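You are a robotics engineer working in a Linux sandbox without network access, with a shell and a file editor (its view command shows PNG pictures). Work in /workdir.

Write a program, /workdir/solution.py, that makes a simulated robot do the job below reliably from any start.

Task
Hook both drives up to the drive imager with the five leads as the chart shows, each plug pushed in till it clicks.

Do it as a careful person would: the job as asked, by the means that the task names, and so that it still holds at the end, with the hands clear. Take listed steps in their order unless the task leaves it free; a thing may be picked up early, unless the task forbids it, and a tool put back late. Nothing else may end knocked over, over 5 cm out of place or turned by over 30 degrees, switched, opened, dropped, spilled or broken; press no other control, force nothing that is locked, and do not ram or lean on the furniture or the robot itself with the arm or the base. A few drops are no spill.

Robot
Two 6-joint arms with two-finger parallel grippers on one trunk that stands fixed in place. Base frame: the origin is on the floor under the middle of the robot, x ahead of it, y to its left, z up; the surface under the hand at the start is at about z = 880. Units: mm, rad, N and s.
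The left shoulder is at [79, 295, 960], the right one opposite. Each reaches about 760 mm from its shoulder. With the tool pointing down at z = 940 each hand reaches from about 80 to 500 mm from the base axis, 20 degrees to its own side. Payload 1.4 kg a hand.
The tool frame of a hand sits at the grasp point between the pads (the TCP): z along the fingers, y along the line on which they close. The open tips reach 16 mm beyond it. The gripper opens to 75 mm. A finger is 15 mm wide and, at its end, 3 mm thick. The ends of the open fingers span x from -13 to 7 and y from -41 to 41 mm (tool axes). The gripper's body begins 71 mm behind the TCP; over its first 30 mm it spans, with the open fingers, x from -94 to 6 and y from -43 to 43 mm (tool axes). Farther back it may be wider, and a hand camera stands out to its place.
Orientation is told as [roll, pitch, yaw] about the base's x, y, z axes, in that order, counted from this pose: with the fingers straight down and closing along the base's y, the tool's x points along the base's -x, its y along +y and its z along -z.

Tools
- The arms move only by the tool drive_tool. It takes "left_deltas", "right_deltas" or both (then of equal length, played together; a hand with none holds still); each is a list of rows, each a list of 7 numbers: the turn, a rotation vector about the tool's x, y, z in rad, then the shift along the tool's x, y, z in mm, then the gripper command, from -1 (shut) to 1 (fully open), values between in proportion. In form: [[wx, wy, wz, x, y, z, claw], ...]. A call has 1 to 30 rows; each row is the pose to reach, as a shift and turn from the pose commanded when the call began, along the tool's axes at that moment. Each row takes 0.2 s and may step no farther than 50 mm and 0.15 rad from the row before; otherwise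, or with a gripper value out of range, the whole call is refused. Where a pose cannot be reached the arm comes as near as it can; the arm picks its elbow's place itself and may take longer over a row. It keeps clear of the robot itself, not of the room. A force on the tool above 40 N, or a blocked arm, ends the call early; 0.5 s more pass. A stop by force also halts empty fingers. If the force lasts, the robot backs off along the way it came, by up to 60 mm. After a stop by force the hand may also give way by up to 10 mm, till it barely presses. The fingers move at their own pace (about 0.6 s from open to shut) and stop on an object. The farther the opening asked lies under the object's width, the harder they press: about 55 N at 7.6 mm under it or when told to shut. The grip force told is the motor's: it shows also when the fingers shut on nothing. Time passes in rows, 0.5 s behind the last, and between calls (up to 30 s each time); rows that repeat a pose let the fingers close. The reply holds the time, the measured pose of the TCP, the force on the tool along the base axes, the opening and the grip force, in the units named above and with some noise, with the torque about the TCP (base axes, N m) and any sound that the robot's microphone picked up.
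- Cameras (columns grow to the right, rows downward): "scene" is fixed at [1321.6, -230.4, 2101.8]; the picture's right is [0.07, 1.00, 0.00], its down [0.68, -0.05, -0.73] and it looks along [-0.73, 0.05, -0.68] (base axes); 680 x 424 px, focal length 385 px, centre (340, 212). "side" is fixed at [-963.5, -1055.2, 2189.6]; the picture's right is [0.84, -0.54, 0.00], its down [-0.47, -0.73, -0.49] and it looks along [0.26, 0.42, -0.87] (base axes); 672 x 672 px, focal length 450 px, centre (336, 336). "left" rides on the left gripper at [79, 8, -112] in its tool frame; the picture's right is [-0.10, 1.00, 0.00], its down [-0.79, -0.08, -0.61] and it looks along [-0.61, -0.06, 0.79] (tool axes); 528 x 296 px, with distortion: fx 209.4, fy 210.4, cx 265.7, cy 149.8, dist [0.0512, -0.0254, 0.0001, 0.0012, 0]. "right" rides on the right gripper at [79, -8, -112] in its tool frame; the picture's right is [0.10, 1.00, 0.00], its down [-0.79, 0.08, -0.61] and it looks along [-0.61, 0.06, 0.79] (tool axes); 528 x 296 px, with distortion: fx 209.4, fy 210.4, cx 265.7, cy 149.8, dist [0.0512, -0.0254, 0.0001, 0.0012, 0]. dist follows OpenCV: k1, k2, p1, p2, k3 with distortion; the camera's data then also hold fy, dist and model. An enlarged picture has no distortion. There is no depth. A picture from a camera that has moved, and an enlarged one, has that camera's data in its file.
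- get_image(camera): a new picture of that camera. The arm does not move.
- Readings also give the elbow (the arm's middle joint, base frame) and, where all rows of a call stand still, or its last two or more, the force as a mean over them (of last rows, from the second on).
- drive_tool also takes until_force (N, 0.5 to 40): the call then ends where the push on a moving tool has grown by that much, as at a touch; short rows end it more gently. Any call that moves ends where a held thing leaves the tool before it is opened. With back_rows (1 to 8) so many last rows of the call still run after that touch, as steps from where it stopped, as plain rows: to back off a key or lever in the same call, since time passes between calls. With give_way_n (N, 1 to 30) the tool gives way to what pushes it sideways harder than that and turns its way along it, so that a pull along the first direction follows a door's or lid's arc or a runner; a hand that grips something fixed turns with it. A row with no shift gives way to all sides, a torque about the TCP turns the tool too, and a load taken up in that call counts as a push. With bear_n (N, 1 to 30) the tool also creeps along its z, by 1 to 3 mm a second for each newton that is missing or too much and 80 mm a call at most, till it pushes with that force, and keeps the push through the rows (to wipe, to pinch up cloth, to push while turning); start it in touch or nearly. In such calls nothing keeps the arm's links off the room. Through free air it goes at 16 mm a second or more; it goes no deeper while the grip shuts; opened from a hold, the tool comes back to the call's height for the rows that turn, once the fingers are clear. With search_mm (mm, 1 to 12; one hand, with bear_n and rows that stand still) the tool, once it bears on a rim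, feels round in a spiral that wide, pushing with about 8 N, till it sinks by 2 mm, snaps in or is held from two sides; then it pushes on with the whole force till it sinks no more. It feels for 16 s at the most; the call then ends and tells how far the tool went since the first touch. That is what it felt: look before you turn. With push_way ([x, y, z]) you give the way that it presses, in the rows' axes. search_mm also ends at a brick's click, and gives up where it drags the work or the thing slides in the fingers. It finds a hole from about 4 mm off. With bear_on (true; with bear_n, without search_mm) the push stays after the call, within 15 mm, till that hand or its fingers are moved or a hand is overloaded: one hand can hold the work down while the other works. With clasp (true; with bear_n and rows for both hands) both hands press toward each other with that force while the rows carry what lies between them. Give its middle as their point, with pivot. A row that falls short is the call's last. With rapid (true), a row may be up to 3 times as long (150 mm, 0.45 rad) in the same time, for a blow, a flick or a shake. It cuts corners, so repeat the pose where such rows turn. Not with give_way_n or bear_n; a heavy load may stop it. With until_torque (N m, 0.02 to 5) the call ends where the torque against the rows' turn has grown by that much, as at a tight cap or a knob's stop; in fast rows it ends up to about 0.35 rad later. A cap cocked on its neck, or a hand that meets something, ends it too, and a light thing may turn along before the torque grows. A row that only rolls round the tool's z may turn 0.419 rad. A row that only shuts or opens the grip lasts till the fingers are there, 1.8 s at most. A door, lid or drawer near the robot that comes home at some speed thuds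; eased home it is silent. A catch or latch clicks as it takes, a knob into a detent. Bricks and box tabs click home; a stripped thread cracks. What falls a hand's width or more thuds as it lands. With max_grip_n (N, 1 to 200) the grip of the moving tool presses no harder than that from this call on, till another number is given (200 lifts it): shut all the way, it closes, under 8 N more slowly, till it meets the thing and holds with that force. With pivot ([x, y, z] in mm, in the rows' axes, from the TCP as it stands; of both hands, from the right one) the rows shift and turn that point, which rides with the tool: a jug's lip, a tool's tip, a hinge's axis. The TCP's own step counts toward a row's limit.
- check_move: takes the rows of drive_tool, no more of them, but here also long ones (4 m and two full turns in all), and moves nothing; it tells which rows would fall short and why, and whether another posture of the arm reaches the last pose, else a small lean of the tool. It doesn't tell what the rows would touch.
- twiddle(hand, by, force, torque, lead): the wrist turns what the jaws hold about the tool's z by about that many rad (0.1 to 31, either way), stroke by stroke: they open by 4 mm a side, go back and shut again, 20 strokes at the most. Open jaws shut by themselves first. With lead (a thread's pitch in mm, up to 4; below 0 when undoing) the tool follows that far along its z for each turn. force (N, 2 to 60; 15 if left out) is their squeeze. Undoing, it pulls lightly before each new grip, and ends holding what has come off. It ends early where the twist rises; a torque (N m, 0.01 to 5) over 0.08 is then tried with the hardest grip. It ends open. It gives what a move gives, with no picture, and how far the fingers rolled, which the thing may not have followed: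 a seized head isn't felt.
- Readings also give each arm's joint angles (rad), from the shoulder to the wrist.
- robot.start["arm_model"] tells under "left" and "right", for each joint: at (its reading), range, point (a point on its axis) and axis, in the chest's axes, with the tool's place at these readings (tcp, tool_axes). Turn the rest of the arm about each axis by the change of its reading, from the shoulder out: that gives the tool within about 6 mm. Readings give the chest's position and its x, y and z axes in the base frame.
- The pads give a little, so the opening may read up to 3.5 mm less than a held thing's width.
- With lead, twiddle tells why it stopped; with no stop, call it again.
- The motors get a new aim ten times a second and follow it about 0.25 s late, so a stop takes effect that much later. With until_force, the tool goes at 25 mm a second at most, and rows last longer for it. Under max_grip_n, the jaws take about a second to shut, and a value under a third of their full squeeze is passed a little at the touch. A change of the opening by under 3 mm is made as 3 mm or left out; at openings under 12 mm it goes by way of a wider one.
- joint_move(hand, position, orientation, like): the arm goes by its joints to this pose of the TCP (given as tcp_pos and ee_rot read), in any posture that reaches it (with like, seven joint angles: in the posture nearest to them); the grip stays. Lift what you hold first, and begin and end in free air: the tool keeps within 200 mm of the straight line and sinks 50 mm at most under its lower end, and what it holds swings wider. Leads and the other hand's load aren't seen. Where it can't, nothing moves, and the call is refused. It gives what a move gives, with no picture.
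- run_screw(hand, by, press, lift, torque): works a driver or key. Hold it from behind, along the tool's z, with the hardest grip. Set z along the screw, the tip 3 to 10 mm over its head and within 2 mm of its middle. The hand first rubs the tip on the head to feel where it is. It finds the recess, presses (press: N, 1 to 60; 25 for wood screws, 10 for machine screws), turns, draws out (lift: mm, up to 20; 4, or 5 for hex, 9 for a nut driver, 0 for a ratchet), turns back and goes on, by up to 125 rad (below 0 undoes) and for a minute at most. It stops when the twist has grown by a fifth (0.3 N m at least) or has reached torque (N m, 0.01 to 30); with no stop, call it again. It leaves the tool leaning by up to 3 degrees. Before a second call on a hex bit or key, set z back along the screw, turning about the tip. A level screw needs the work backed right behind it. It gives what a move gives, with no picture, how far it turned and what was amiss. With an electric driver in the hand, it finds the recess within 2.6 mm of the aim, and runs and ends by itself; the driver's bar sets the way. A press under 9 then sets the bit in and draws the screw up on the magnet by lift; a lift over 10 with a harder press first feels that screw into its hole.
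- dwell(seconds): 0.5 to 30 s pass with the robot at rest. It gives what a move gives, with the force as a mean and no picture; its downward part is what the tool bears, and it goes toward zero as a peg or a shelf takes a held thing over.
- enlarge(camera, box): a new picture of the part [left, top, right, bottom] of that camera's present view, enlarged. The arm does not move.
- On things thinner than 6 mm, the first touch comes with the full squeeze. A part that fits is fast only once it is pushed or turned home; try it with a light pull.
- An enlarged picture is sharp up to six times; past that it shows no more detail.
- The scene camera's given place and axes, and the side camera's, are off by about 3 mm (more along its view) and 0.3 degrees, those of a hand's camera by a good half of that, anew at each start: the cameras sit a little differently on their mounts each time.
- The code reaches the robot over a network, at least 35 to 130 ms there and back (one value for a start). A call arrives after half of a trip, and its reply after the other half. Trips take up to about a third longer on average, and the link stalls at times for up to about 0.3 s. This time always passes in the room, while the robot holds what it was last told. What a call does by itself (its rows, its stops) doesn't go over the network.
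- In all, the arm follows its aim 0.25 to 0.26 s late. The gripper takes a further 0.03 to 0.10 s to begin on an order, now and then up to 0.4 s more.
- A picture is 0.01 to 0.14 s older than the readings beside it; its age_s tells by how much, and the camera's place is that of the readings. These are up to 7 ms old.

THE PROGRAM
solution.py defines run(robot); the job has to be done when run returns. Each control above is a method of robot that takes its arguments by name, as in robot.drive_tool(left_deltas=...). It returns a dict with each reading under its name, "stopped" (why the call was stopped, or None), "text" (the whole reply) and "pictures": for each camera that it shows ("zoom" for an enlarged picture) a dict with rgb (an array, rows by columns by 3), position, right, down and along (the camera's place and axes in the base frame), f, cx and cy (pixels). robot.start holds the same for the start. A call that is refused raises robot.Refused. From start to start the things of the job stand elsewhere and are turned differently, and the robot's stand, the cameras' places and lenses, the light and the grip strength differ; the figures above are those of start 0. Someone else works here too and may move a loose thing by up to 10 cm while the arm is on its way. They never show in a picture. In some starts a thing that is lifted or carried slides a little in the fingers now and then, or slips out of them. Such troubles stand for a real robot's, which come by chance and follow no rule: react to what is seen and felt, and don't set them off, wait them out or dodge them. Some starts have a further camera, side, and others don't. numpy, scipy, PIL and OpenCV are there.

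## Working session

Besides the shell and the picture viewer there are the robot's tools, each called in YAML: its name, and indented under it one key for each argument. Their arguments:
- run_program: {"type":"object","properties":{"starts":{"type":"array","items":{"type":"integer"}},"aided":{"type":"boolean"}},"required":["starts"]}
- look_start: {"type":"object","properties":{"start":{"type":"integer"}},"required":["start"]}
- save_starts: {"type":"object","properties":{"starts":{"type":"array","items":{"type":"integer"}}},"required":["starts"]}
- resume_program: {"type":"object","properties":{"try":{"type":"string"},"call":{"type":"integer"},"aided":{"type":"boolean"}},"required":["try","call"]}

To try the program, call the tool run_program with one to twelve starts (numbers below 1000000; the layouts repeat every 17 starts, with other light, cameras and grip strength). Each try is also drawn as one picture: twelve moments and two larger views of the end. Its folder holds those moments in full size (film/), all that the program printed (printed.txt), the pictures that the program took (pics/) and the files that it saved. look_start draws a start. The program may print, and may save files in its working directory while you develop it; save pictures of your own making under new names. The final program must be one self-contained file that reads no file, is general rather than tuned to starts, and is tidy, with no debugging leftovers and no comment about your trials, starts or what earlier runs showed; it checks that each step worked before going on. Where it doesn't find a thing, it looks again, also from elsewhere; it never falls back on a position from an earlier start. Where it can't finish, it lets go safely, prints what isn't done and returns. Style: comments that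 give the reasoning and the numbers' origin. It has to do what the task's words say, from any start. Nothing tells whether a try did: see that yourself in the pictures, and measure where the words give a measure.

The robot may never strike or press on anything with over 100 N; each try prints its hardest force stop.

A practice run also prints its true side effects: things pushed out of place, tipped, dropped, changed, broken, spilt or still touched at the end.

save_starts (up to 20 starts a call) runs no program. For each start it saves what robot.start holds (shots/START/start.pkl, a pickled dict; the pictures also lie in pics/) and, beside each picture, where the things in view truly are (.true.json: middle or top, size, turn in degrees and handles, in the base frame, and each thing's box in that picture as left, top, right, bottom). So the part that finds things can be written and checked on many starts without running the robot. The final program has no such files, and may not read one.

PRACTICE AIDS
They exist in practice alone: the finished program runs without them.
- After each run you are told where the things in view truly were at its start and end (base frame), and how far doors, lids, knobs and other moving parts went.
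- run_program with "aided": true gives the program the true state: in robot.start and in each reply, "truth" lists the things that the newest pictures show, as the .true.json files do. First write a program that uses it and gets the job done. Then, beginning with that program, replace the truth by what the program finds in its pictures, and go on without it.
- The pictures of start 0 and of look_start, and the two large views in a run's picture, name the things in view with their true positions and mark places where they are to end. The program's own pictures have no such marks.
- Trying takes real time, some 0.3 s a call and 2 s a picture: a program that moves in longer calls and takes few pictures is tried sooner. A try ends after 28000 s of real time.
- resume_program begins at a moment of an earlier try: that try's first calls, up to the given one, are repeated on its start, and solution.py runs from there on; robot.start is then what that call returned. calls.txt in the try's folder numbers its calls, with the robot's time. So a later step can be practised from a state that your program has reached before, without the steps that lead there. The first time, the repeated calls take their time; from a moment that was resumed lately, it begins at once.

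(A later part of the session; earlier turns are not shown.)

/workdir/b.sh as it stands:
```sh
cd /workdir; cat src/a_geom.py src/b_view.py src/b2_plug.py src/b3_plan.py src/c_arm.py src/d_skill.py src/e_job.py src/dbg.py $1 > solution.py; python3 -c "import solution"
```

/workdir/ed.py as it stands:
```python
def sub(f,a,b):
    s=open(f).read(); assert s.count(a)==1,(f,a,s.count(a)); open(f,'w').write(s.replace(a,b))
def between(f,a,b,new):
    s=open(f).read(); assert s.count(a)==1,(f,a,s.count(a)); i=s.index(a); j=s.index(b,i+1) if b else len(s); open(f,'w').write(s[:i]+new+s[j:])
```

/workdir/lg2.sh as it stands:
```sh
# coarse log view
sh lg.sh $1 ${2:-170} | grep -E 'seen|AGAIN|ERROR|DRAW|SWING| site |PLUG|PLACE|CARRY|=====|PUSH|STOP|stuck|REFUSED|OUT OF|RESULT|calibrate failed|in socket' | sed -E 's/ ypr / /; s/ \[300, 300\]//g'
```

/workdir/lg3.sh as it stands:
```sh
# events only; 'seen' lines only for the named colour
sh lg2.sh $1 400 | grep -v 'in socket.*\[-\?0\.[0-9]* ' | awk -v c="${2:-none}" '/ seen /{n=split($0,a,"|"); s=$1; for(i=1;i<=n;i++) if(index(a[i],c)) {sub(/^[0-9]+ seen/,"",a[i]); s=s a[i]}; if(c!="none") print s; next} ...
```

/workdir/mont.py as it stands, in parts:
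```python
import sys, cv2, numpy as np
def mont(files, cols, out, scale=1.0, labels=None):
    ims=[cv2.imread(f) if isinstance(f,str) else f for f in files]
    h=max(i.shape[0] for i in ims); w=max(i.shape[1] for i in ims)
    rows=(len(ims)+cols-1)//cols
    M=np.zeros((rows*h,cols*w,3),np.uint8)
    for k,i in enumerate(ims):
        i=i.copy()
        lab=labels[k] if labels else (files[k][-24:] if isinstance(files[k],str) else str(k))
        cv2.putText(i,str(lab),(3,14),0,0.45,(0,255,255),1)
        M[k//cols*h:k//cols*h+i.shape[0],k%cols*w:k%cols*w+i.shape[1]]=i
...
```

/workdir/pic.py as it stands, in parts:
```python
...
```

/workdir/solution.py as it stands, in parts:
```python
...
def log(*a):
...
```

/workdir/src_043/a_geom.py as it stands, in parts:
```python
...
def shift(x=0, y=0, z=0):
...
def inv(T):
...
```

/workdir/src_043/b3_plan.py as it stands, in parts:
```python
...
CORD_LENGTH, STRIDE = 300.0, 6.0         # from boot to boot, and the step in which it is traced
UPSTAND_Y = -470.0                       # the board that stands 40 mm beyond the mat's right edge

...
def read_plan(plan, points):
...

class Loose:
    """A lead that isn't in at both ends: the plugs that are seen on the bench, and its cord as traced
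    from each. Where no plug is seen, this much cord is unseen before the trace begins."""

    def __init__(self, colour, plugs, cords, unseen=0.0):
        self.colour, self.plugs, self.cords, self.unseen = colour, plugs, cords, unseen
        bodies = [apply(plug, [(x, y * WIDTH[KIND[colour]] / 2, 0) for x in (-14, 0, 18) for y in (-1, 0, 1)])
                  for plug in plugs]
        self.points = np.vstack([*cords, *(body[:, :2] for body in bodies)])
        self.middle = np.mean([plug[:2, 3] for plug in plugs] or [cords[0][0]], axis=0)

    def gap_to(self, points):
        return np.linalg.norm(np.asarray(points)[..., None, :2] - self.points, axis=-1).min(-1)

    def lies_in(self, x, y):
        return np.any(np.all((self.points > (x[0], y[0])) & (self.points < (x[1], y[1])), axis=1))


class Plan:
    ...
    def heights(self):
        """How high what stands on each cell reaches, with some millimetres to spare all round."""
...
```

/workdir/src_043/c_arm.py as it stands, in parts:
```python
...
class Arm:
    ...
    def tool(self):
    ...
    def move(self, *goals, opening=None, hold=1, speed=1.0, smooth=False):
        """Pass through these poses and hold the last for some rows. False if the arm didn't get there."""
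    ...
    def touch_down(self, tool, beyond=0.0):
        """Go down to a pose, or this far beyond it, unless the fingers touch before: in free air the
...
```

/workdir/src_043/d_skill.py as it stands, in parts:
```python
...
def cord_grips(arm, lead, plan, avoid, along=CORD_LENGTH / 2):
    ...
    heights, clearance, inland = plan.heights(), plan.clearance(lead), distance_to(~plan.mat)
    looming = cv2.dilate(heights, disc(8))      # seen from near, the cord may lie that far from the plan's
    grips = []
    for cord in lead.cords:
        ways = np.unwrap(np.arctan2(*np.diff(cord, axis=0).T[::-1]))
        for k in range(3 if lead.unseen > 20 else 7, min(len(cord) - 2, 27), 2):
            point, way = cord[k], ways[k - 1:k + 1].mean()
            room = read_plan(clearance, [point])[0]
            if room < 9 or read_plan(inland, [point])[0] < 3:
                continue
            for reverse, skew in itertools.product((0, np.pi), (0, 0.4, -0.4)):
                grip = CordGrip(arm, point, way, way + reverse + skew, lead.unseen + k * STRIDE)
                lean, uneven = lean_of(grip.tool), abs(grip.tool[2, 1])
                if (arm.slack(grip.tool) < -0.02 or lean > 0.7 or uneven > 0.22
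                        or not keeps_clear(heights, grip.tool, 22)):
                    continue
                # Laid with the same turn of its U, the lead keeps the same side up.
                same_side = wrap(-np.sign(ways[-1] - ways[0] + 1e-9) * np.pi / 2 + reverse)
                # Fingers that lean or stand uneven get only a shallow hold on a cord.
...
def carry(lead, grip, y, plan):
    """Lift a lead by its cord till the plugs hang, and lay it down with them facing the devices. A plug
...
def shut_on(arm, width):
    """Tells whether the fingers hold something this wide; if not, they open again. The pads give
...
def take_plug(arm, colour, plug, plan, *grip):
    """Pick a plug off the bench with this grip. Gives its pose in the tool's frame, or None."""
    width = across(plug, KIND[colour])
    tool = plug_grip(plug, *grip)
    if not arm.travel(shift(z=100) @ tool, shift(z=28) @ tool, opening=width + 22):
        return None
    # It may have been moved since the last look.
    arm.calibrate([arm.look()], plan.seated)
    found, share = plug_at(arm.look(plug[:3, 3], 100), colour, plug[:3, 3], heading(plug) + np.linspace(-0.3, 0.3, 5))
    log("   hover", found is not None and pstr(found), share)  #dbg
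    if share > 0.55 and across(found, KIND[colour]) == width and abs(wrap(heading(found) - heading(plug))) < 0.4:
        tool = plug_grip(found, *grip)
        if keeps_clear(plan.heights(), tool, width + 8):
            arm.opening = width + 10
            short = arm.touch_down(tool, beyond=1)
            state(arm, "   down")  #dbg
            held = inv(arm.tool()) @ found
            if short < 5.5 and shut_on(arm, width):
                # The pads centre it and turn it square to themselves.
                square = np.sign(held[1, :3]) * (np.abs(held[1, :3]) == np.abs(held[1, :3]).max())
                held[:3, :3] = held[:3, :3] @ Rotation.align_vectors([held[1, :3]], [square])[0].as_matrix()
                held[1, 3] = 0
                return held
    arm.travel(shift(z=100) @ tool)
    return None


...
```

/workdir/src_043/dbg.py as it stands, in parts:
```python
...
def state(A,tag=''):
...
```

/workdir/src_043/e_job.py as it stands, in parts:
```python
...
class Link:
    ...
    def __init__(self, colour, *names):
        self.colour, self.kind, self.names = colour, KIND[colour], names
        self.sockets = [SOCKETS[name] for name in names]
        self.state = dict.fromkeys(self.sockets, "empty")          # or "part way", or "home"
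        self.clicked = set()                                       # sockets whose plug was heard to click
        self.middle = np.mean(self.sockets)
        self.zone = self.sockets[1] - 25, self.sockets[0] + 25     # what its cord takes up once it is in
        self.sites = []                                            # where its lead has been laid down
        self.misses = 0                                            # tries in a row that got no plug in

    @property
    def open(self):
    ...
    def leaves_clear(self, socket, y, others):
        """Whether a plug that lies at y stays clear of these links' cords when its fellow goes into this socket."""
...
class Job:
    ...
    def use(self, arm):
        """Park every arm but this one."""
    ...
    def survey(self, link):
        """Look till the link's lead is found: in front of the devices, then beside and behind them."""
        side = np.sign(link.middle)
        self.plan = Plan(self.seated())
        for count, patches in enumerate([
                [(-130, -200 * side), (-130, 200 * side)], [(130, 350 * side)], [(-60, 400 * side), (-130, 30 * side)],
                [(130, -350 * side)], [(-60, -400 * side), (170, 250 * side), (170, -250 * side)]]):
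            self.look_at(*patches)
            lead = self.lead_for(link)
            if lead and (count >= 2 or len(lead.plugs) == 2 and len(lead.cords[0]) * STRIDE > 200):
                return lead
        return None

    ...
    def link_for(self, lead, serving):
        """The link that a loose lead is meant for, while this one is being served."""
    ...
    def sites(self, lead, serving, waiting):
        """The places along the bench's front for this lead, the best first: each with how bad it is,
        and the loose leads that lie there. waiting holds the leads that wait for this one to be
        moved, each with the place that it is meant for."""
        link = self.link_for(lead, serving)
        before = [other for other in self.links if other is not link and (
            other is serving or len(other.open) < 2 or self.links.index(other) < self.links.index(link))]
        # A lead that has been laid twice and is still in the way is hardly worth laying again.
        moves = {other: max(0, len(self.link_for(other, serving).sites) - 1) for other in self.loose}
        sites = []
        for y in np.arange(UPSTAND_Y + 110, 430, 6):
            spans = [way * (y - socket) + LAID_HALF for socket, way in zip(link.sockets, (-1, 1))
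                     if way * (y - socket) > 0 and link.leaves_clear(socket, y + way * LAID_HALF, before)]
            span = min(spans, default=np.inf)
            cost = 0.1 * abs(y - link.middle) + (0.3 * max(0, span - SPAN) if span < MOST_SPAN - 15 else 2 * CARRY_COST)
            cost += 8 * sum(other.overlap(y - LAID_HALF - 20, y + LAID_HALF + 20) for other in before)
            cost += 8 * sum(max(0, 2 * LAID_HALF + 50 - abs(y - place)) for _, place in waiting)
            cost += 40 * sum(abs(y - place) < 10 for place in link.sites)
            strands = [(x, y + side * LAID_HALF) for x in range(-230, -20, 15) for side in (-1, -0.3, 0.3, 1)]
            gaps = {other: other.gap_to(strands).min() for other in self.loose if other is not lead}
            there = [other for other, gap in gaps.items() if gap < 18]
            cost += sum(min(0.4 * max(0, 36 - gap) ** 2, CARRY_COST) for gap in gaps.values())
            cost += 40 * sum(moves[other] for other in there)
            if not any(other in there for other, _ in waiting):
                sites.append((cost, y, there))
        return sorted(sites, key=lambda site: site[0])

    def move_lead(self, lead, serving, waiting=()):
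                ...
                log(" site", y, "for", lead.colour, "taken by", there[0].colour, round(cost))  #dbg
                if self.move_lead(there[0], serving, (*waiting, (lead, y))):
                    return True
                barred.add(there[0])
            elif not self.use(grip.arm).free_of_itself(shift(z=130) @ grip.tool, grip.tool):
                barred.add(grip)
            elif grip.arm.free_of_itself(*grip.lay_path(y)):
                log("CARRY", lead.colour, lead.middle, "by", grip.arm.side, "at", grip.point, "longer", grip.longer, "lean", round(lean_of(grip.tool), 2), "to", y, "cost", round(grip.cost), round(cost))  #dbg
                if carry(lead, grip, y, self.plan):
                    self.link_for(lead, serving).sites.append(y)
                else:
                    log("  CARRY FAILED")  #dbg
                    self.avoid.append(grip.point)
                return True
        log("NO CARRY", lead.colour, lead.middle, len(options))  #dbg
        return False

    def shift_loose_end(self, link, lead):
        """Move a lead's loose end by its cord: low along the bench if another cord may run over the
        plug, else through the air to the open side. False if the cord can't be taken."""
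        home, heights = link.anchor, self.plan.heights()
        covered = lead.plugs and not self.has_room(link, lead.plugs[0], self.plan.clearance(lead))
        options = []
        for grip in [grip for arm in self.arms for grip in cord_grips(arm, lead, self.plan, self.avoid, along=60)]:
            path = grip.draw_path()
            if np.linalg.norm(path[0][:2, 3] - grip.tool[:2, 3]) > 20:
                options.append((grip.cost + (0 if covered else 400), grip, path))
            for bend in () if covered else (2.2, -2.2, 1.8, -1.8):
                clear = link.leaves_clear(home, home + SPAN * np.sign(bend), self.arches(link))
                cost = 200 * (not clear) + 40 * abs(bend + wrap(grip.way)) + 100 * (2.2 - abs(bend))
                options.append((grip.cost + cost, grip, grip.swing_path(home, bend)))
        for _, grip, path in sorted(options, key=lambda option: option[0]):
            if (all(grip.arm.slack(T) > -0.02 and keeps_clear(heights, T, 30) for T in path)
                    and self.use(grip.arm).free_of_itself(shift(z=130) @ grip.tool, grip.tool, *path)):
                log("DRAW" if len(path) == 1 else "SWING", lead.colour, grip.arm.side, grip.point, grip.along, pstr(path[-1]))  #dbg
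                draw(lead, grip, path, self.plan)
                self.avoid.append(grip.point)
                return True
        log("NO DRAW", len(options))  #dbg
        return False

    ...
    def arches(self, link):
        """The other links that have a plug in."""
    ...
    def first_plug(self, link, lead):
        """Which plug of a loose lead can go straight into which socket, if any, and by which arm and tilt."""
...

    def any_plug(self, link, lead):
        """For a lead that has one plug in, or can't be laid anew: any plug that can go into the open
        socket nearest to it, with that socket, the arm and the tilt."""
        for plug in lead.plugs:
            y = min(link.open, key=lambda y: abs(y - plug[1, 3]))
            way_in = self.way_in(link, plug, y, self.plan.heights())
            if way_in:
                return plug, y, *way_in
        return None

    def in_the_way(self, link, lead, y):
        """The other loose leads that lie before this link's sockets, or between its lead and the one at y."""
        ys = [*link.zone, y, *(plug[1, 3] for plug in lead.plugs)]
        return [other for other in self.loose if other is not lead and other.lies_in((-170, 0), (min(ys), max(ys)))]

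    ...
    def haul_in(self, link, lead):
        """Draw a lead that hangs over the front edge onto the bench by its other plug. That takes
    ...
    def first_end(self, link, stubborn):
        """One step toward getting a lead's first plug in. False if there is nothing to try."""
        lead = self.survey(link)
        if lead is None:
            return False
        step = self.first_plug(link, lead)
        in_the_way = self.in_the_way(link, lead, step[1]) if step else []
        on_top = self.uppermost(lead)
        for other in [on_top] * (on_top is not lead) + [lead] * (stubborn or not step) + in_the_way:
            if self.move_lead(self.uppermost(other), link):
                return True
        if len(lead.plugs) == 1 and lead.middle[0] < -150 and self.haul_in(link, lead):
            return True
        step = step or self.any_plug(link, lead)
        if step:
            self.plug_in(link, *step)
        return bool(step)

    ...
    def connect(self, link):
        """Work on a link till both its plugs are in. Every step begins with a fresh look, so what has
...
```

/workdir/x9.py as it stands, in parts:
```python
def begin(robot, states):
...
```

```bash
cd /workdir && cat > /tmp/e1.py <<'E'
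import sys; sys.path.insert(0,'/workdir')
from ed import *
P='src/b3_plan.py'; D='src/d_skill.py'; J='src/e_job.py'
sub(P,'''class Loose:
    """A lead that isn't''','''def sure_part(cord, other):
    """A trace that gets to its lead's other boot 45 mm too soon has cut across a loop. It isn't known
    where, so a point can only be counted from the nearer plug, and each trace keeps its own half."""
    gaps = np.linalg.norm(cord - other[0], axis=1)
    end = gaps.argmin()
    return cord[:end // 2 + 2] if gaps[end] < 15 and end * STRIDE < CORD_LENGTH - 45 else cord


class Loose:
    """A lead that isn't''')
sub(P,'''        self.colour, self.plugs, self.cords, self.unseen = colour, plugs, cords, unseen
''','''        self.colour, self.plugs, self.unseen = colour, plugs, unseen
        self.cords = list(map(sure_part, cords, cords[::-1])) if len(cords) == 2 else cords
''')
sub(P,'''        self.middle = np.mean([plug[:2, 3] for plug in plugs] or [cords[0][0]], axis=0)
''','''        self.middle = np.mean([plug[:2, 3] for plug in plugs] or [cords[0][0]], axis=0)
        self.traced = STRIDE * (max(map(len, self.cords)) - 1)
        self.hangs = len(plugs) < 2 and cords[0][:, 0].min() < FRONT_X      # over the front edge, perhaps
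''')
sub(P,'''UPSTAND_Y = -470.0 ''','''FRONT_X = -245.0                         # the bench's front edge lies 5 to 30 mm beyond this
UPSTAND_Y = -470.0 ''')
sub(D,'''            if room < 9 or read_plan(inland, [point])[0] < 3:
                continue
''','''            if (room < 9 or read_plan(inland, [point])[0] < 3 or lead.hangs and point[0] < FRONT_X + 10
                    or any(np.linalg.norm(point - plug[:2, 3]) < 35 for plug in lead.plugs)):
                continue
''')
sub(J,'''        self.misses = 0                                            # tries in a row that got no plug in
''','''        self.carries = 0                                           # how often that has been tried
        self.misses = 0                                            # tries in a row that got no plug in
''')
sub(J,'''len(lead.plugs) == 2 and len(lead.cords[0]) * STRIDE > 200):''','''len(lead.plugs) == 2 and lead.traced > 200):''')
sub(J,'''                if carry(lead, grip, y, self.plan):
                    self.link_for(lead, serving).sites.append(y)
''','''                link = self.link_for(lead, serving)
                link.carries += 1
                if carry(lead, grip, y, self.plan):
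                    link.sites.append(y)
''')
between(J,'''    def any_plug(self, link, lead):''','''    def in_the_way''','''    def any_plug(self, link, lead):
        """For a lead that has one plug in, or can't be laid anew: any plug that can go into an open socket,
        with that socket, the arm and the tilt. Best is a near one that leaves its fellow clear of the cords."""
        def cost(plug, y):
            fellows = [other[1, 3] for other in lead.plugs if other is not plug]
            return abs(y - plug[1, 3]) + 200 * sum(not link.leaves_clear(y, at, self.arches(link)) for at in fellows)

        for plug, y in sorted(itertools.product(lead.plugs, link.open), key=lambda pair: cost(*pair)):
            way_in = self.way_in(link, plug, y, self.plan.heights())
            if way_in:
                return plug, y, *way_in
        return None

''')
sub(J,'''        step = self.first_plug(link, lead)
        in_the_way''','''        step = self.first_plug(link, lead)
        # With one plug in, a lead can't fall off the bench: so one that carries badly goes in as it lies.
        if not step and lead.middle[0] < -30 and (lead.hangs or lead.traced < 120 or link.carries >= 4):
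            step = self.any_plug(link, lead)
        in_the_way''')
sub(J,'''        if len(lead.plugs) == 1 and lead.middle[0] < -150 and self.haul_in(link, lead):''','''        if lead.hangs and not step and self.haul_in(link, lead):''')
E
python3 /tmp/e1.py && cat > x7.py <<'E'
def run(robot):
    robot, job = begin(robot, [249, 210, 177, 90, 43, 3])
    for k in (3,): job.connect(job.links[k])
    job.use(None)
    log("RESULT", [l.state for l in job.links])
E
cat x6.py x7.py > x9.py; sh b.sh x9.py; sed -n '420,424p;940,948p' runs/047_start5018/calls.txt; grep -n "def begin" -A3 solution.py | head
```

```text
420 604.0 s drive_tool
421 605.5 s drive_tool
422 609.5 s drive_tool
423 611.6 s drive_tool
424 611.7 s enlarge
940 1348.3 s drive_tool
941 1351.9 s drive_tool
942 1352.1 s enlarge
943 1353.3 s drive_tool
944 1354.8 s drive_tool
945 1358.2 s drive_tool
946 1358.4 s enlarge
947 1358.6 s enlarge
948 1360.1 s drive_tool
1998:def begin(robot, states):
1999-    robot = Rec(robot)
2000-    robot.start = dict(robot.start)
2001-    first = {s: robot.get_image(camera=s) for s in ("left", "right")}
```

resume_program:
  try: "047_start5018"
  call: 421

```text
start 5018: the program ran to its end; ended at 1003 s after 281 calls; force stops 0; side effects: none; picture: runs/048_start5018/film.png
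truly, at the start (base frame, mm): red data lead middle [364.0, -42.0, 743.0]; red data plug middle [460.0, -49.0, 745.0], turned -111.0 degrees; red data plug middle [439.0, -102.0, 745.0], turned -111.0 degrees; yellow power lead middle [639.0, 427.0, 743.0]; yellow power plug middle [735.0, 420.0, 745.0], turned -110.0 degrees; yellow power plug middle [716.0, 368.0, 745.0], turned -110.0 degrees; green serial lead middle [358.0, 73.0, 744.0]; green serial plug middle [455.0, 75.0, 746.0], turned -106.0 degrees; green serial plug middle [438.0, 21.0, 745.0], turned -105.0 degrees; yellow power lead middle [676.0, -359.0, 742.0]; yellow power plug middle [736.0, -283.0, 745.0], turned -55.0 degrees; yellow power plug middle [768.0, -329.0, 745.0], turned -55.0 degrees; blue data lead middle [388.0, 104.0, 743.0]; blue data plug middle [447.0, 178.0, 745.0], turned -60.0 degrees; blue data plug middle [484.0, 132.0, 745.0], turned -57.0 degrees; plug-in power module middle [370.0, 623.0, 763.0], turned -90.0 degrees
truly, at the end (base frame, mm): red data lead middle [432.0, 191.0, 761.0]; red data plug middle [516.0, 275.0, 776.0], turned -89.0 degrees; red data plug middle [516.0, 108.0, 776.0], turned -91.0 degrees; yellow power lead middle [430.0, 234.0, 762.0]; yellow power plug middle [516.0, 314.0, 776.0], turned -90.0 degrees; yellow power plug middle [516.0, 155.0, 776.0], turned -90.0 degrees; green serial lead middle [434.0, 155.0, 759.0]; green serial plug middle [516.0, 242.0, 776.0], turned -90.0 degrees; green serial plug middle [516.0, 68.0, 776.0], turned -90.0 degrees; yellow power lead middle [395.0, -2.0, 760.0]; yellow power plug middle [397.0, 19.0, 751.0], turned -53.0 degrees; yellow power plug middle [516.0, 20.0, 775.0], turned 90.0 degrees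; blue data lead middle [358.0, -242.0, 743.0]; blue data plug middle [447.0, -203.0, 745.0], turned -86.0 degrees; blue data plug middle [455.0, -277.0, 746.0], turned -93.0 degrees
```

resume_program:
  try: "047_start5018"
  call: 944

```text
start 5018: the program ran to its end; ended at 1644 s after 207 calls; force stops 0; side effects: none; picture: runs/049_start5018/film.png
truly, at the start (base frame, mm): red data lead middle [364.0, -42.0, 743.0]; red data plug middle [460.0, -49.0, 745.0], turned -111.0 degrees; red data plug middle [439.0, -102.0, 745.0], turned -111.0 degrees; yellow power lead middle [639.0, 427.0, 743.0]; yellow power plug middle [735.0, 420.0, 745.0], turned -110.0 degrees; yellow power plug middle [716.0, 368.0, 745.0], turned -110.0 degrees; green serial lead middle [358.0, 73.0, 744.0]; green serial plug middle [455.0, 75.0, 746.0], turned -106.0 degrees; green serial plug middle [438.0, 21.0, 745.0], turned -105.0 degrees; yellow power lead middle [676.0, -359.0, 742.0]; yellow power plug middle [736.0, -283.0, 745.0], turned -55.0 degrees; yellow power plug middle [768.0, -329.0, 745.0], turned -55.0 degrees; blue data lead middle [388.0, 104.0, 743.0]; blue data plug middle [447.0, 178.0, 745.0], turned -60.0 degrees; blue data plug middle [484.0, 132.0, 745.0], turned -57.0 degrees; plug-in power module middle [370.0, 623.0, 763.0], turned -90.0 degrees
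truly, at the end (base frame, mm): red data lead middle [432.0, 191.0, 761.0]; red data plug middle [516.0, 108.0, 776.0], turned -91.0 degrees; yellow power lead middle [430.0, 234.0, 762.0]; yellow power plug middle [516.0, 314.0, 776.0], turned -90.0 degrees; yellow power plug middle [516.0, 155.0, 776.0], turned -90.0 degrees; green serial lead middle [433.0, 156.0, 760.0]; green serial plug middle [516.0, 68.0, 776.0], turned -91.0 degrees; yellow power lead middle [447.0, -40.0, 769.0]; yellow power plug middle [516.0, -120.0, 775.0], turned -91.0 degrees; yellow power plug middle [516.0, 20.0, 775.0], turned -90.0 degrees; blue data lead middle [359.0, -241.0, 743.0]; blue data plug middle [447.0, -199.0, 745.0], turned -86.0 degrees; blue data plug middle [455.0, -279.0, 746.0], turned -93.0 degrees
```

```bash
cd /workdir && sh lg3.sh runs/048_start5018 yellow 200; echo; sh lg3.sh runs/049_start5018 yellow 200; ls runs/048_start5018/plan*
```

```text
26 yellow (-146,-244,-94) (-167,-75,66 SIDE) [162, 102]
31 yellow (-146,-244,-94) (-167,-75,66 SIDE) [162, 102]
41 yellow (-148,-242,-94) (-169,-74,67 SIDE) [78, 102]
PLUG yellow [-148 -242 4] [-94 -0 5] to -45 left tilt 0
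78 yellow (-63,-4,74) [300]
NO PLACE [-63 -4 5] [74 -0 3] 0
SWING yellow right [-76 -78] 54 [-215 -81 21.] [-31. 0. 180.]
101 yellow (-135,-46,38) [42]
PLUG yellow [-135 -46 8] [38 1 -26] to -185 right tilt 0
111 yellow (-134,-45,39) [42]
PLUG yellow [-135. -45 8] [39. 2 -23] to -185 right tilt 0
125 yellow (-133,-45,37) [42]
NO DRAW 0
PLUG yellow [-133 -45 7] [37 2 -26] to -185 right tilt 0
139 yellow (-132,-45,36) [42]
PLUG yellow [-132 -45 8] [36 3 -24] to -185 right tilt 0
153 yellow (-130,-44,37) [48]
NO DRAW 0
PLUG yellow [-130 -44 5] [37 -0 5.] to -185 right tilt 0
163 yellow (-131,-45,35) [48]
PLUG yellow [-131 -45 11.] [35 13. -15] to -185 right tilt 0
177 yellow (-131,-45,36) [42]
NO DRAW 0
PLUG yellow [-131 -45 10] [36 13. -14] to -185 right tilt 0
191 yellow (-131,-44,35) [48]
PLUG yellow [-131 -45. 10] [36. 13 -14] to -185 right tilt 0
205 yellow (-131,-45,36) [42]
NO DRAW 0
PLUG yellow [-131 -45 10] [36 5 -22] to -185 right tilt 0
219 yellow (-130,-45,36) [42]
PLUG yellow [-130 -45 8] [36 3 -26] to -185 right tilt 0
233 yellow (-128,-44,36) [48]
NO DRAW 0
PLUG yellow [-128 -44 5] [36 -0 3] to -185 right tilt 0
243 yellow (-129,-44,35) [48]
PLUG yellow [-129 -45. 10.] [35 13 -13] to -185 right tilt 0
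257 yellow (-130,-45,35) [42]
NO DRAW 0
PLUG yellow [-130. -45 7] [35 3 -25] to -185 right tilt 0
271 yellow (-129,-44,33) [48]
PLUG yellow [-129 -45. 10.] [33 13 -14] to -185 right tilt 0
RESULT [{177: 'home', 3: 'home'}, {210: 'home', 43: 'home'}, {249: 'home', 90: 'home'}, {-45: 'home', -185: 'empty'}, {-92: 'empty', -229: 'empty'}]

26 yellow (-206,-124,-67) [198]
31 yellow (-206,-124,-67) [198]
41 yellow (-206,-124,-67) [198]
PLUG yellow [-206 -124 5] [-67 -0. 2] to -185 right tilt 0
66
76
81
SWING yellow right [-230 -155] 97 [-183 -215 21.] [-53 0. 180.]
104 yellow (-87,-305,-39) [300]
DRAW yellow right [-155 -250] 66 [-195 -228. 26.] [-59 0. 180.]
122 yellow (-131,-277,-65) [300]
DRAW yellow right [-170 -199] 66 [-205 -171. 26.] [-79 0. 180.]
139 yellow (-131,-276,-65) [300]
DRAW yellow right [-164 -207] 54 [-202 -182 26.] [-68 0. -180.]
157 yellow (-144,-257,-72) [300]
DRAW yellow right [-173 -162] 78 [-205 -130 26.] [-92 0. -180.]
175 yellow (-160,-208,-93) [300]
PLUG yellow [-160 -208 5] [-93 -3 -4] to -45 left tilt 0
RESULT [{177: 'home', 3: 'home'}, {210: 'home', 43: 'home'}, {249: 'home', 90: 'home'}, {-45: 'home', -185: 'home'}, {-92: 'empty', -229: 'empty'}]
runs/048_start5018/plan026.png
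runs/048_start5018/plan031.png
runs/048_start5018/plan041.png
runs/048_start5018/plan078.png
runs/048_start5018/plan101.png
runs/048_start5018/plan111.png
runs/048_start5018/plan125.png
runs/048_start5018/plan139.png
runs/048_start5018/plan153.png
runs/048_start5018/plan163.png
runs/048_start5018/plan177.png
runs/048_start5018/plan191.png
runs/048_start5018/plan205.png
runs/048_start5018/plan219.png
runs/048_start5018/plan233.png
runs/048_start5018/plan243.png
runs/048_start5018/plan257.png
runs/048_start5018/plan271.png
```

```bash
cd /workdir && python3 pic.py runs/048_start5018 2 0.8 p78 78 p101 101 106 107 && sed -n '/^78 seen/,/^125 seen/p' runs/048_start5018/log.txt | grep -v "cal fit" | cut -c1-190
```

```text
['runs/048_start5018/plan078.png', 'runs/048_start5018/pics/546_zoom.png', 'runs/048_start5018/plan101.png', 'runs/048_start5018/pics/571_zoom.png', 'runs/048_start5018/pics/578_zoom.png', 'runs/048_start5018/pics/578_zoom.png']
78 seen blue (-74,-344,-2) (-81,-269,4) [300, 300] | yellow (-63,-4,74) [300]
NO PLACE [-63.5  -4.2   5.2] ypr [74.4 -0.5  3.5] 0
SWING yellow right [-76.31 -78.75] 54.0 [-215.6  -81.9   21. ] ypr [-31.   0. 180.]
   cord offset [-1.  3.] 0.74
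    short 6.4 [ 0.1  -1.31] F [-0.8 -1.3  2.1]
    short 6.2 [-0.1  -0.91] F [-1.  -1.2  3.7]
    short 5.6 [-0.4  -0.31] F [-2.8 -2.7  6. ]
    short 5.4 [ 0.01 -0.7 ] F [-1.  -1.5  6.2]
    short 5.1 [ 0.01 -0.7 ] F [-2.6 -2.   8.8]
88    down right [-77.  -77.4  21.1] [-74.1   0.3   0.5] cmd-read [ -1.2  -1.3 -23. ] dq [  0  48   5 -43   2   0] F [-2.6 -2.   8.8] M [-0.13  0.08 -0.05] w 21.8 0.9  
89    shut right [-83.  -78.9  20.9] [-73.7   0.3  -1.2] cmd-read [  4.8   0.2 -22.8] dq [ -1  42  16 -76  11   7] F [-3.2 -2.4  9.1] M [-0.12 -0.03 -0.06] w 2.1 54.6  
101 seen blue (-81,-268,4) (-73,-343,-2) [300, 300] | yellow (-135,-46,38) [42]
PLUG yellow [-135.5  -46.1    8.1] ypr [ 38.9   1.3 -26.2] to -185.0 right tilt 0.5
   hover [-137.6  -47.3   10.5] ypr [37.5 14.7  7.8] 0.3627450980392157
111 seen blue (-80,-267,4) (-73,-342,-2) [300, 300] | yellow (-134,-45,39) [42]
PLUG yellow [-135.   -45.7    8.4] ypr [ 39.    2.1 -23.3] to -185.0 right tilt 0.5
   hover [-135.9  -45.1   11.6] ypr [ 38.4   3.4 -25.4] 0.7619047619047619
    short 0.7 [ 0.57 -0.66] F [ 0.   0.5 -0.3]
    short -3.6 [ 0.05 -0.28] F [ 0.5 -1.   0.6]
117    down right [-140.7  -49.3   20.4] [ 38.6 -25.5  -0.1] cmd-read [-1.3 -0.1 -2.1] dq [ 1  4  2 -3  0  5] F [ 0.5 -1.   0.6] M [-0.01 -0.01  0.03] w 34.1 0.1  
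118    shut right [-140.2  -49.    20.3] [ 38.6 -25.7  -0.1] cmd-read [-1.8 -0.4 -2. ] dq [2 4 0 3 0 5] F [0.9 0.3 1. ] M [-0.02  0.   -0.01] w 25.4 53.8  
125 seen blue (-73,-342,-2) (-81,-268,4) [300, 300] | yellow (-133,-45,37) [42]
```

View /workdir/v/m.png

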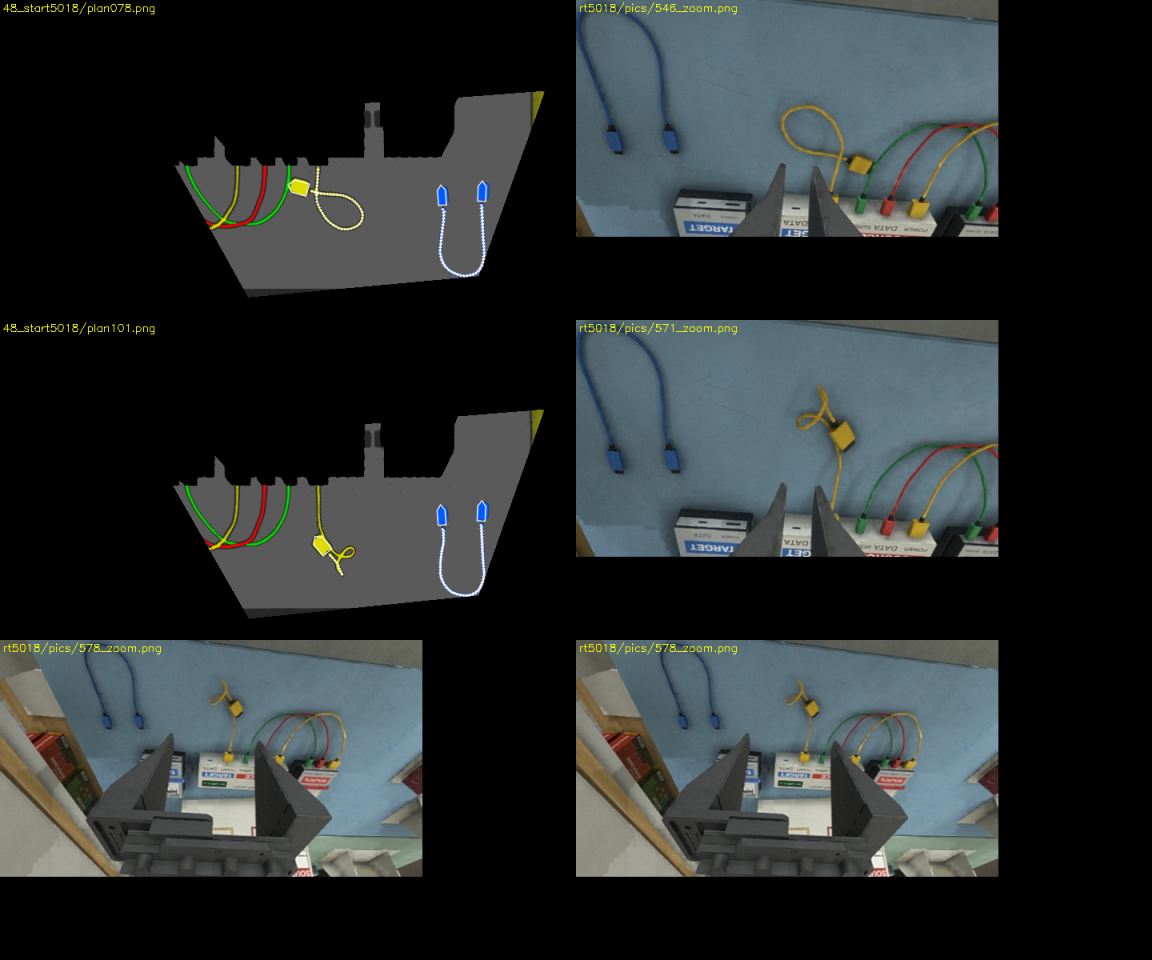

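```bash
cd /workdir && cat > /tmp/e2.py <<'E'
import sys; sys.path.insert(0,'/workdir')
from ed import *
P='src/b3_plan.py'; D='src/d_skill.py'; J='src/e_job.py'
sub(P,'''        self.traced = STRIDE * (max(map(len, self.cords)) - 1)
''','')
sub(J,'''len(lead.plugs) == 2 and lead.traced > 200):''','''len(lead.plugs) == 2 and len(lead.cords[0]) * STRIDE > 200):''')
sub(P,'''      # over the front edge, perhaps
''','''      # over the front edge, perhaps
        self.crossed = np.triu(np.linalg.norm(cords[0][:, None] - cords[0], axis=2) < STRIDE, 10).any()
''')
between(J,'''    def any_plug(self, link, lead):''','''    def in_the_way''','''    def any_plug(self, link, lead):
        """For a lead that has one plug in, or can't be laid anew: any plug that can go into an open socket,
        with that socket, the arm and the tilt. Two loose plugs keep their sides, or the cord would cross."""
        plugs = sorted(lead.plugs, key=lambda plug: -plug[1, 3])
        pairs = zip(plugs, link.open) if len(plugs) == len(link.open) else itertools.product(plugs, link.open)
        for plug, y in sorted(pairs, key=lambda pair: abs(pair[0][1, 3] - pair[1])):
            way_in = self.way_in(link, plug, y, self.plan.heights())
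            if way_in:
                return plug, y, *way_in
        return None

''')
sub(J,'''(lead.hangs or lead.traced < 120 or link.carries >= 4)''','''(lead.hangs or link.carries >= 4)''')
sub(J,'''        """Move a lead's loose end by its cord: low along the bench if another cord may run over the
        plug, else through the air to the open side. False if the cord can't be taken."""''','''        """Move a lead's loose end by its cord: low along the bench if it may lie under a cord, its own
        included, else through the air to the open side. False if the cord can't be taken."""''')
sub(J,'''(grip.cost + (0 if covered else 400), grip, path)''','''(grip.cost + (-400 if covered or lead.crossed else 400), grip, path)''')
sub(D,'''            held = inv(arm.tool()) @ found
            if short < 5.5 and shut_on(arm, width):
''','''            held = inv(arm.tool()) @ found
            holds = short < 5.5 and shut_on(arm, width)
            if short < 1.5 and not holds:       # a cord may lie against it: the fingers then shut above that
                arm.move(shift(z=2) @ tool, shift(z=8) @ tool, speed=0.1)
                holds = arm.touch_down(shift(z=4) @ tool) < 1.5
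                held = inv(arm.tool()) @ found
                state(arm, "   higher")  #dbg
                holds = holds and shut_on(arm, width)
            if holds:
''')
E
python3 /tmp/e2.py && sh b.sh x9.py; sed -n '488,496p;510,518p' runs/048_start5018/calls.txt; python3 - <<'E'
import json
for l in open('/workdir/runs/048_start5018/rec.jsonl'):
    r=json.loads(l)
    if 64<=r['n']<=75 or 89<=r['n']<=97: print(r['n'],r['call'],r['r']['clock'],r['r']['left_tcp_pos'],r['r']['left_width'],r['r']['right_tcp_pos'],r['r']['right_width'])
E
```

```text
488 693.9 s drive_tool
489 695.9 s drive_tool
490 697.6 s drive_tool
491 698.4 s drive_tool
492 699.9 s drive_tool
493 701.6 s drive_tool
494 705.5 s drive_tool
495 708.1 s drive_tool
496 708.2 s enlarge
510 725.7 s drive_tool
511 727.0 s drive_tool
512 733.7 s drive_tool
513 740.3 s drive_tool
514 747.1 s drive_tool
515 751.5 s drive_tool
516 752.8 s drive_tool
517 754.2 s drive_tool
518 759.1 s drive_tool
64 drive_tool 691.9 [505.9, 15.1, 794.6] 23.0 [234.7, -373.8, 1140.4] 75.0Traceback (most recent call last):
  File "<stdin>", line 4, in <module>
KeyError: 'clock'
```

```bash
cd /workdir && python3 - <<'E'
from ed import *
sub('src/d_skill.py','''                arm.move(shift(z=2) @ tool, shift(z=8) @ tool, speed=0.1)
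''','')
E
cat > x7.py <<'E'
def run(robot):
    robot, job = begin(robot, [249, 210, 177, 90, 43, 3, -45])
    for k in (3,): job.connect(job.links[k])
    job.use(None)
    log("RESULT", [l.state for l in job.links])
E
cat x6.py x7.py > x9.py; sh b.sh x9.py
```

```text
(no output)
```

resume_program:
  try: "048_start5018"
  call: 494

```text
start 5018: the program ran to its end; ended at 879 s after 116 calls; force stops 0; side effects: none; picture: runs/050_start5018/film.png
truly, at the start (base frame, mm): red data lead middle [364.0, -42.0, 743.0]; red data plug middle [460.0, -49.0, 745.0], turned -111.0 degrees; red data plug middle [439.0, -102.0, 745.0], turned -111.0 degrees; yellow power lead middle [639.0, 427.0, 743.0]; yellow power plug middle [735.0, 420.0, 745.0], turned -110.0 degrees; yellow power plug middle [716.0, 368.0, 745.0], turned -110.0 degrees; green serial lead middle [358.0, 73.0, 744.0]; green serial plug middle [455.0, 75.0, 746.0], turned -106.0 degrees; green serial plug middle [438.0, 21.0, 745.0], turned -105.0 degrees; yellow power lead middle [676.0, -359.0, 742.0]; yellow power plug middle [736.0, -283.0, 745.0], turned -55.0 degrees; yellow power plug middle [768.0, -329.0, 745.0], turned -55.0 degrees; blue data lead middle [388.0, 104.0, 743.0]; blue data plug middle [447.0, 178.0, 745.0], turned -60.0 degrees; blue data plug middle [484.0, 132.0, 745.0], turned -57.0 degrees; plug-in power module middle [370.0, 623.0, 763.0], turned -90.0 degrees
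truly, at the end (base frame, mm): red data lead middle [432.0, 191.0, 761.0]; red data plug middle [516.0, 275.0, 776.0], turned -89.0 degrees; red data plug middle [516.0, 108.0, 776.0], turned -91.0 degrees; yellow power lead middle [430.0, 234.0, 762.0]; yellow power plug middle [516.0, 314.0, 776.0], turned -90.0 degrees; yellow power plug middle [516.0, 155.0, 776.0], turned -90.0 degrees; green serial lead middle [434.0, 155.0, 759.0]; green serial plug middle [516.0, 242.0, 776.0], turned -90.0 degrees; green serial plug middle [516.0, 68.0, 776.0], turned -90.0 degrees; yellow power lead middle [429.0, -54.0, 766.0]; yellow power plug middle [516.0, -120.0, 776.0], turned 90.0 degrees; yellow power plug middle [516.0, 20.0, 775.0], turned 91.0 degrees; blue data lead middle [358.0, -242.0, 743.0]; blue data plug middle [447.0, -203.0, 745.0], turned -86.0 degrees; blue data plug middle [455.0, -277.0, 746.0], turned -93.0 degrees
```

resume_program:
  try: "048_start5018"
  call: 517

```text
start 5018: the program ran to its end; ended at 1263 s after 322 calls; force stops 0; side effects: none; picture: runs/051_start5018/film.png
truly, at the start (base frame, mm): red data lead middle [364.0, -42.0, 743.0]; red data plug middle [460.0, -49.0, 745.0], turned -111.0 degrees; red data plug middle [439.0, -102.0, 745.0], turned -111.0 degrees; yellow power lead middle [639.0, 427.0, 743.0]; yellow power plug middle [735.0, 420.0, 745.0], turned -110.0 degrees; yellow power plug middle [716.0, 368.0, 745.0], turned -110.0 degrees; green serial lead middle [358.0, 73.0, 744.0]; green serial plug middle [455.0, 75.0, 746.0], turned -106.0 degrees; green serial plug middle [438.0, 21.0, 745.0], turned -105.0 degrees; yellow power lead middle [676.0, -359.0, 742.0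]; yellow power plug middle [736.0, -283.0, 745.0], turned -55.0 degrees; yellow power plug middle [768.0, -329.0, 745.0], turned -55.0 degrees; blue data lead middle [388.0, 104.0, 743.0]; blue data plug middle [447.0, 178.0, 745.0], turned -60.0 degrees; blue data plug middle [484.0, 132.0, 745.0], turned -57.0 degrees; plug-in power module middle [370.0, 623.0, 763.0], turned -90.0 degrees
truly, at the end (base frame, mm): red data lead middle [432.0, 191.0, 761.0]; red data plug middle [516.0, 275.0, 776.0], turned -89.0 degrees; red data plug middle [516.0, 108.0, 776.0], turned -91.0 degrees; yellow power lead middle [430.0, 234.0, 762.0]; yellow power plug middle [516.0, 314.0, 776.0], turned -90.0 degrees; yellow power plug middle [516.0, 155.0, 776.0], turned -90.0 degrees; green serial lead middle [434.0, 155.0, 759.0]; green serial plug middle [516.0, 242.0, 776.0], turned -90.0 degrees; green serial plug middle [516.0, 68.0, 776.0], turned -90.0 degrees; yellow power lead middle [449.0, -73.0, 777.0]; yellow power plug middle [516.0, -120.0, 776.0], turned -90.0 degrees; yellow power plug middle [514.0, 18.0, 775.0], turned 94.0 degrees; blue data lead middle [358.0, -242.0, 743.0]; blue data plug middle [447.0, -203.0, 745.0], turned -86.0 degrees; blue data plug middle [455.0, -277.0, 746.0], turned -93.0 degrees
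```

```bash
cd /workdir && sh lg3.sh runs/050_start5018 yellow 200; echo; sh lg3.sh runs/051_start5018 yellow 200; grep -h "shut\|higher" runs/051_start5018/log.txt | cut -c1-200
```

```text
18 yellow (-63,-4,74) [300]
NO PLACE [-64. -4. 5] [74 -0 2.] 0
DRAW yellow left [-79 -90] 66 [-117 -112 26.] [-114 0. 180.]
42 yellow (-45,-27,51) [300]
DRAW yellow left [-103 -108] 78 [-146 -119 26.] [-148 0. -180.]
63 yellow (-40,-69,15) [300]
NO PLACE [-40 -69 5.] [15 0 -2] 0
SWING yellow left [-146 -100] 90 [-189 -76 21.] [126 0. 180.]
87 yellow (-107,-142,-44) [300]
PLUG yellow [-107 -142 4] [-45. -1 -0] to -185 right tilt 0
RESULT [{177: 'home', 3: 'home'}, {210: 'home', 43: 'home'}, {249: 'home', 90: 'home'}, {-45: 'home', -185: 'home'}, {-92: 'empty', -229: 'empty'}]

19 yellow (-134,-44,39) [48]
PLUG yellow [-134 -44 5] [39 -1 4] to -185 right tilt 0
29 yellow (-134,-44,38) [48]
PLUG yellow [-134 -44 5] [38 -1 4] to -185 right tilt 0
39 yellow (-133,-45,39) [48]
NO DRAW 0
PLUG yellow [-133 -45 5] [39 -0 4] to -185 right tilt 0
49 yellow (-135,-45,39) [42]
PLUG yellow [-135 -45 7] [39 1 -24] to -185 right tilt 0
67 yellow (-134,-37,43) [60]
SWING yellow right [-152 -92] 42 [-224 -83 21.] [-53 0. 180.]
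88 yellow (-210,-115,165) [234]
PLACE yellow [-210 -115 5] [165 -0 -2] to [-110. -213. 5] ypr [-51 0. 0.] right [0, True] 0
109 yellow (-106,-207,-111) [228]
PLACE yellow [-106 -207 5] [-111 0 -4] to [-70. -213. 5] ypr [-51 0. 0.] right [0, True] 0
129 yellow (-72,-210,-94) [222]
SWING yellow right [-71 -149] 42 [-224 -83 21.] [-53 0. 180.]
149 yellow (-234,-143,-162) [240]
PLACE yellow [-234 -143 5] [-162 0 0] to [-150. -213. 5] ypr [-51 0. 0.] right [0, True] 0
174 yellow (-147,-214,-104) [234]
PLACE yellow [-147 -214 5] [-104 -2 -4] to [-130. -231. 5] ypr [-28 0. 0.] left [0, False] 0
204 yellow (-140,-224,-84) [240]
SWING yellow right [-152 -149] 54 [-215 -81 21.] [-53 0. 180.]
224 yellow (-125,-150,-175) [138]
PLACE yellow [-125 -150 5] [-175 0 -1.] to [-90. -195. 5] ypr [-51 0. 0.] right [0, True] 0
235 yellow (-157,-176,-161) [204]
PLACE yellow [-157 -176 5] [-161 1 3] to [-130. -195. 5] ypr [-51 0. 0.] right [0, True] 0
255 yellow (-134,-196,-70) [240]
SWING yellow left [-162 -126] 54 [-215 -81 21.] [126 0. 180.]
279 yellow (-197,-115,-98) [246]
PLACE yellow [-197 -115 5] [-98 -0 2] to [-90. -195. 5] ypr [-51 0. 0.] left [0, False] 0
302 yellow (-88,-199,-51) [240]
PLUG yellow [-88 -199 4] [-51 -0 -1] to -185 right tilt 0
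RESULT [{177: 'home', 3: 'home'}, {210: 'home', 43: 'home'}, {249: 'home', 90: 'home'}, {-45: 'home', -185: 'home'}, {-92: 'empty', -229: 'empty'}]
56    shut right [-140.7  -48.6   20.6] [ 38.1 -26.1   0. ] cmd-read [-1.2 -0.7 -2.4] dq [1 5 1 0 0 0] F [-0.3 -0.9  0.1] M [0.   0.   0.01] w 25.5 54.7  
59    higher right [-142.6  -48.7   24.7] [ 38.1 -25.9   0.1] cmd-read [-0.6 -0.2 -1.7] dq [ 1  4  1 -3  0 -1] F [ 0.   1.2 -0.4] M [-0.03  0.03  0.03] w 33.5 0.1  
60    shut right [-142.4  -48.6   24.4] [ 38.  -26.    0.2] cmd-read [-0.8 -0.3 -1.4] dq [ 1  3 -1  2  2 -2] F [-0.2  1.  -0.2] M [-0.02  0.04  0.03] w 25.1 54.0  
76    shut right [-156.   -98.1   16.7] [-72.7   0.3   0.3] cmd-read [-0.  -1.4 -9. ] dq [ -1  22   2 -18   3   4] F [-0.8 -0.8  5.4] M [-0.1   0.05 -0.03] w 2.0 54.0  
98    shut right [-206.1 -115.2   19.2] [-14.  -17.3   0.4] cmd-read [ -1.3  -1.  -10.2] dq [  3  26   8 -28   6   8] F [-0.6  0.1  7.4] M [-0.02  0.09  0.  ] w 23.1 54.1  
119    shut right [-101.1 -200.3   17.7] [ 67.9 -18.   -0.5] cmd-read [-2.7 -1.  -8.3] dq [  0  18   8 -18  -1   3] F [-1.1  0.   5.1] M [ 0.01 -0.01  0.01] w 22.9 53.8  
139    shut right [ -79.8 -154.5   20.1] [142.5   0.4   1.1] cmd-read [  2.6   4.1 -17.5] dq [ -1  38   6 -59 -12 -10] F [-3.6 -1.5  8.7] M [0.05 0.09 0.02] w 2.1 54.1  
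162    shut right [-231.4 -137.2   19. ] [ 16.8 -17.9   0.1] cmd-read [-0.9 -0.4 -7.2] dq [  0  24   2 -20  -1  -1] F [-0.9 -1.3  6.2] M [ 0.    0.07 -0.05] w 23.0 54.4  
188    shut left [-148.2 -206.7   20.3] [-102.6  -32.4    0.1] cmd-read [ -1.6   1.4 -15.2] dq [  2  24  16 -34   4   0] F [-1.5  3.6  3.6] M [ 0.11 -0.03  0.  ] w 23.0 54.0  
214    shut right [-164.1 -133.5   16.6] [83.6 -0.4 -0.2] cmd-read [ -0.5  -0.7 -12.2] dq [  1  30   2 -26   2  -4] F [-2.   0.7  5.5] M [ 0.    0.07 -0.02] w 1.6 54.0  
244    shut right [-159.8 -175.2   24.2] [ 24.5 -43.5   0.2] cmd-read [-0.3  0.1 -1.3] dq [ 1  5  0 -4  1 -3] F [ 0.1 -0.5  0.2] M [-0.01  0.03  0.  ] w 23.1 53.8  
267    shut left [-171.7 -139.3   20.4] [-76.4   0.1   0.5] cmd-read [ -1.6  -1.3 -21.5] dq [  2  37  12 -47  -8  -2] F [-1.4  1.9  6.1] M [-0.01  0.02  0.01] w 2.3 54.2  
289    shut left [-201.3 -107.4   19.4] [-98.4 -31.8   0.5] cmd-read [ -1.7   0.9 -10.2] dq [  1  26   3 -20   0   2] F [-1.3  2.2  3.3] M [ 0.06 -0.01  0.  ] w 23.0 54.1  
308    shut right [ -94.  -193.9   19.3] [-51.9 -28.6   0.4] cmd-read [-0.4 -1.4 -3.5] dq [-2 10 -2  0  1  4] F [-0.4  0.2  0.5] M [-0.04  0.    0.04] w 23.0 54.1  
```

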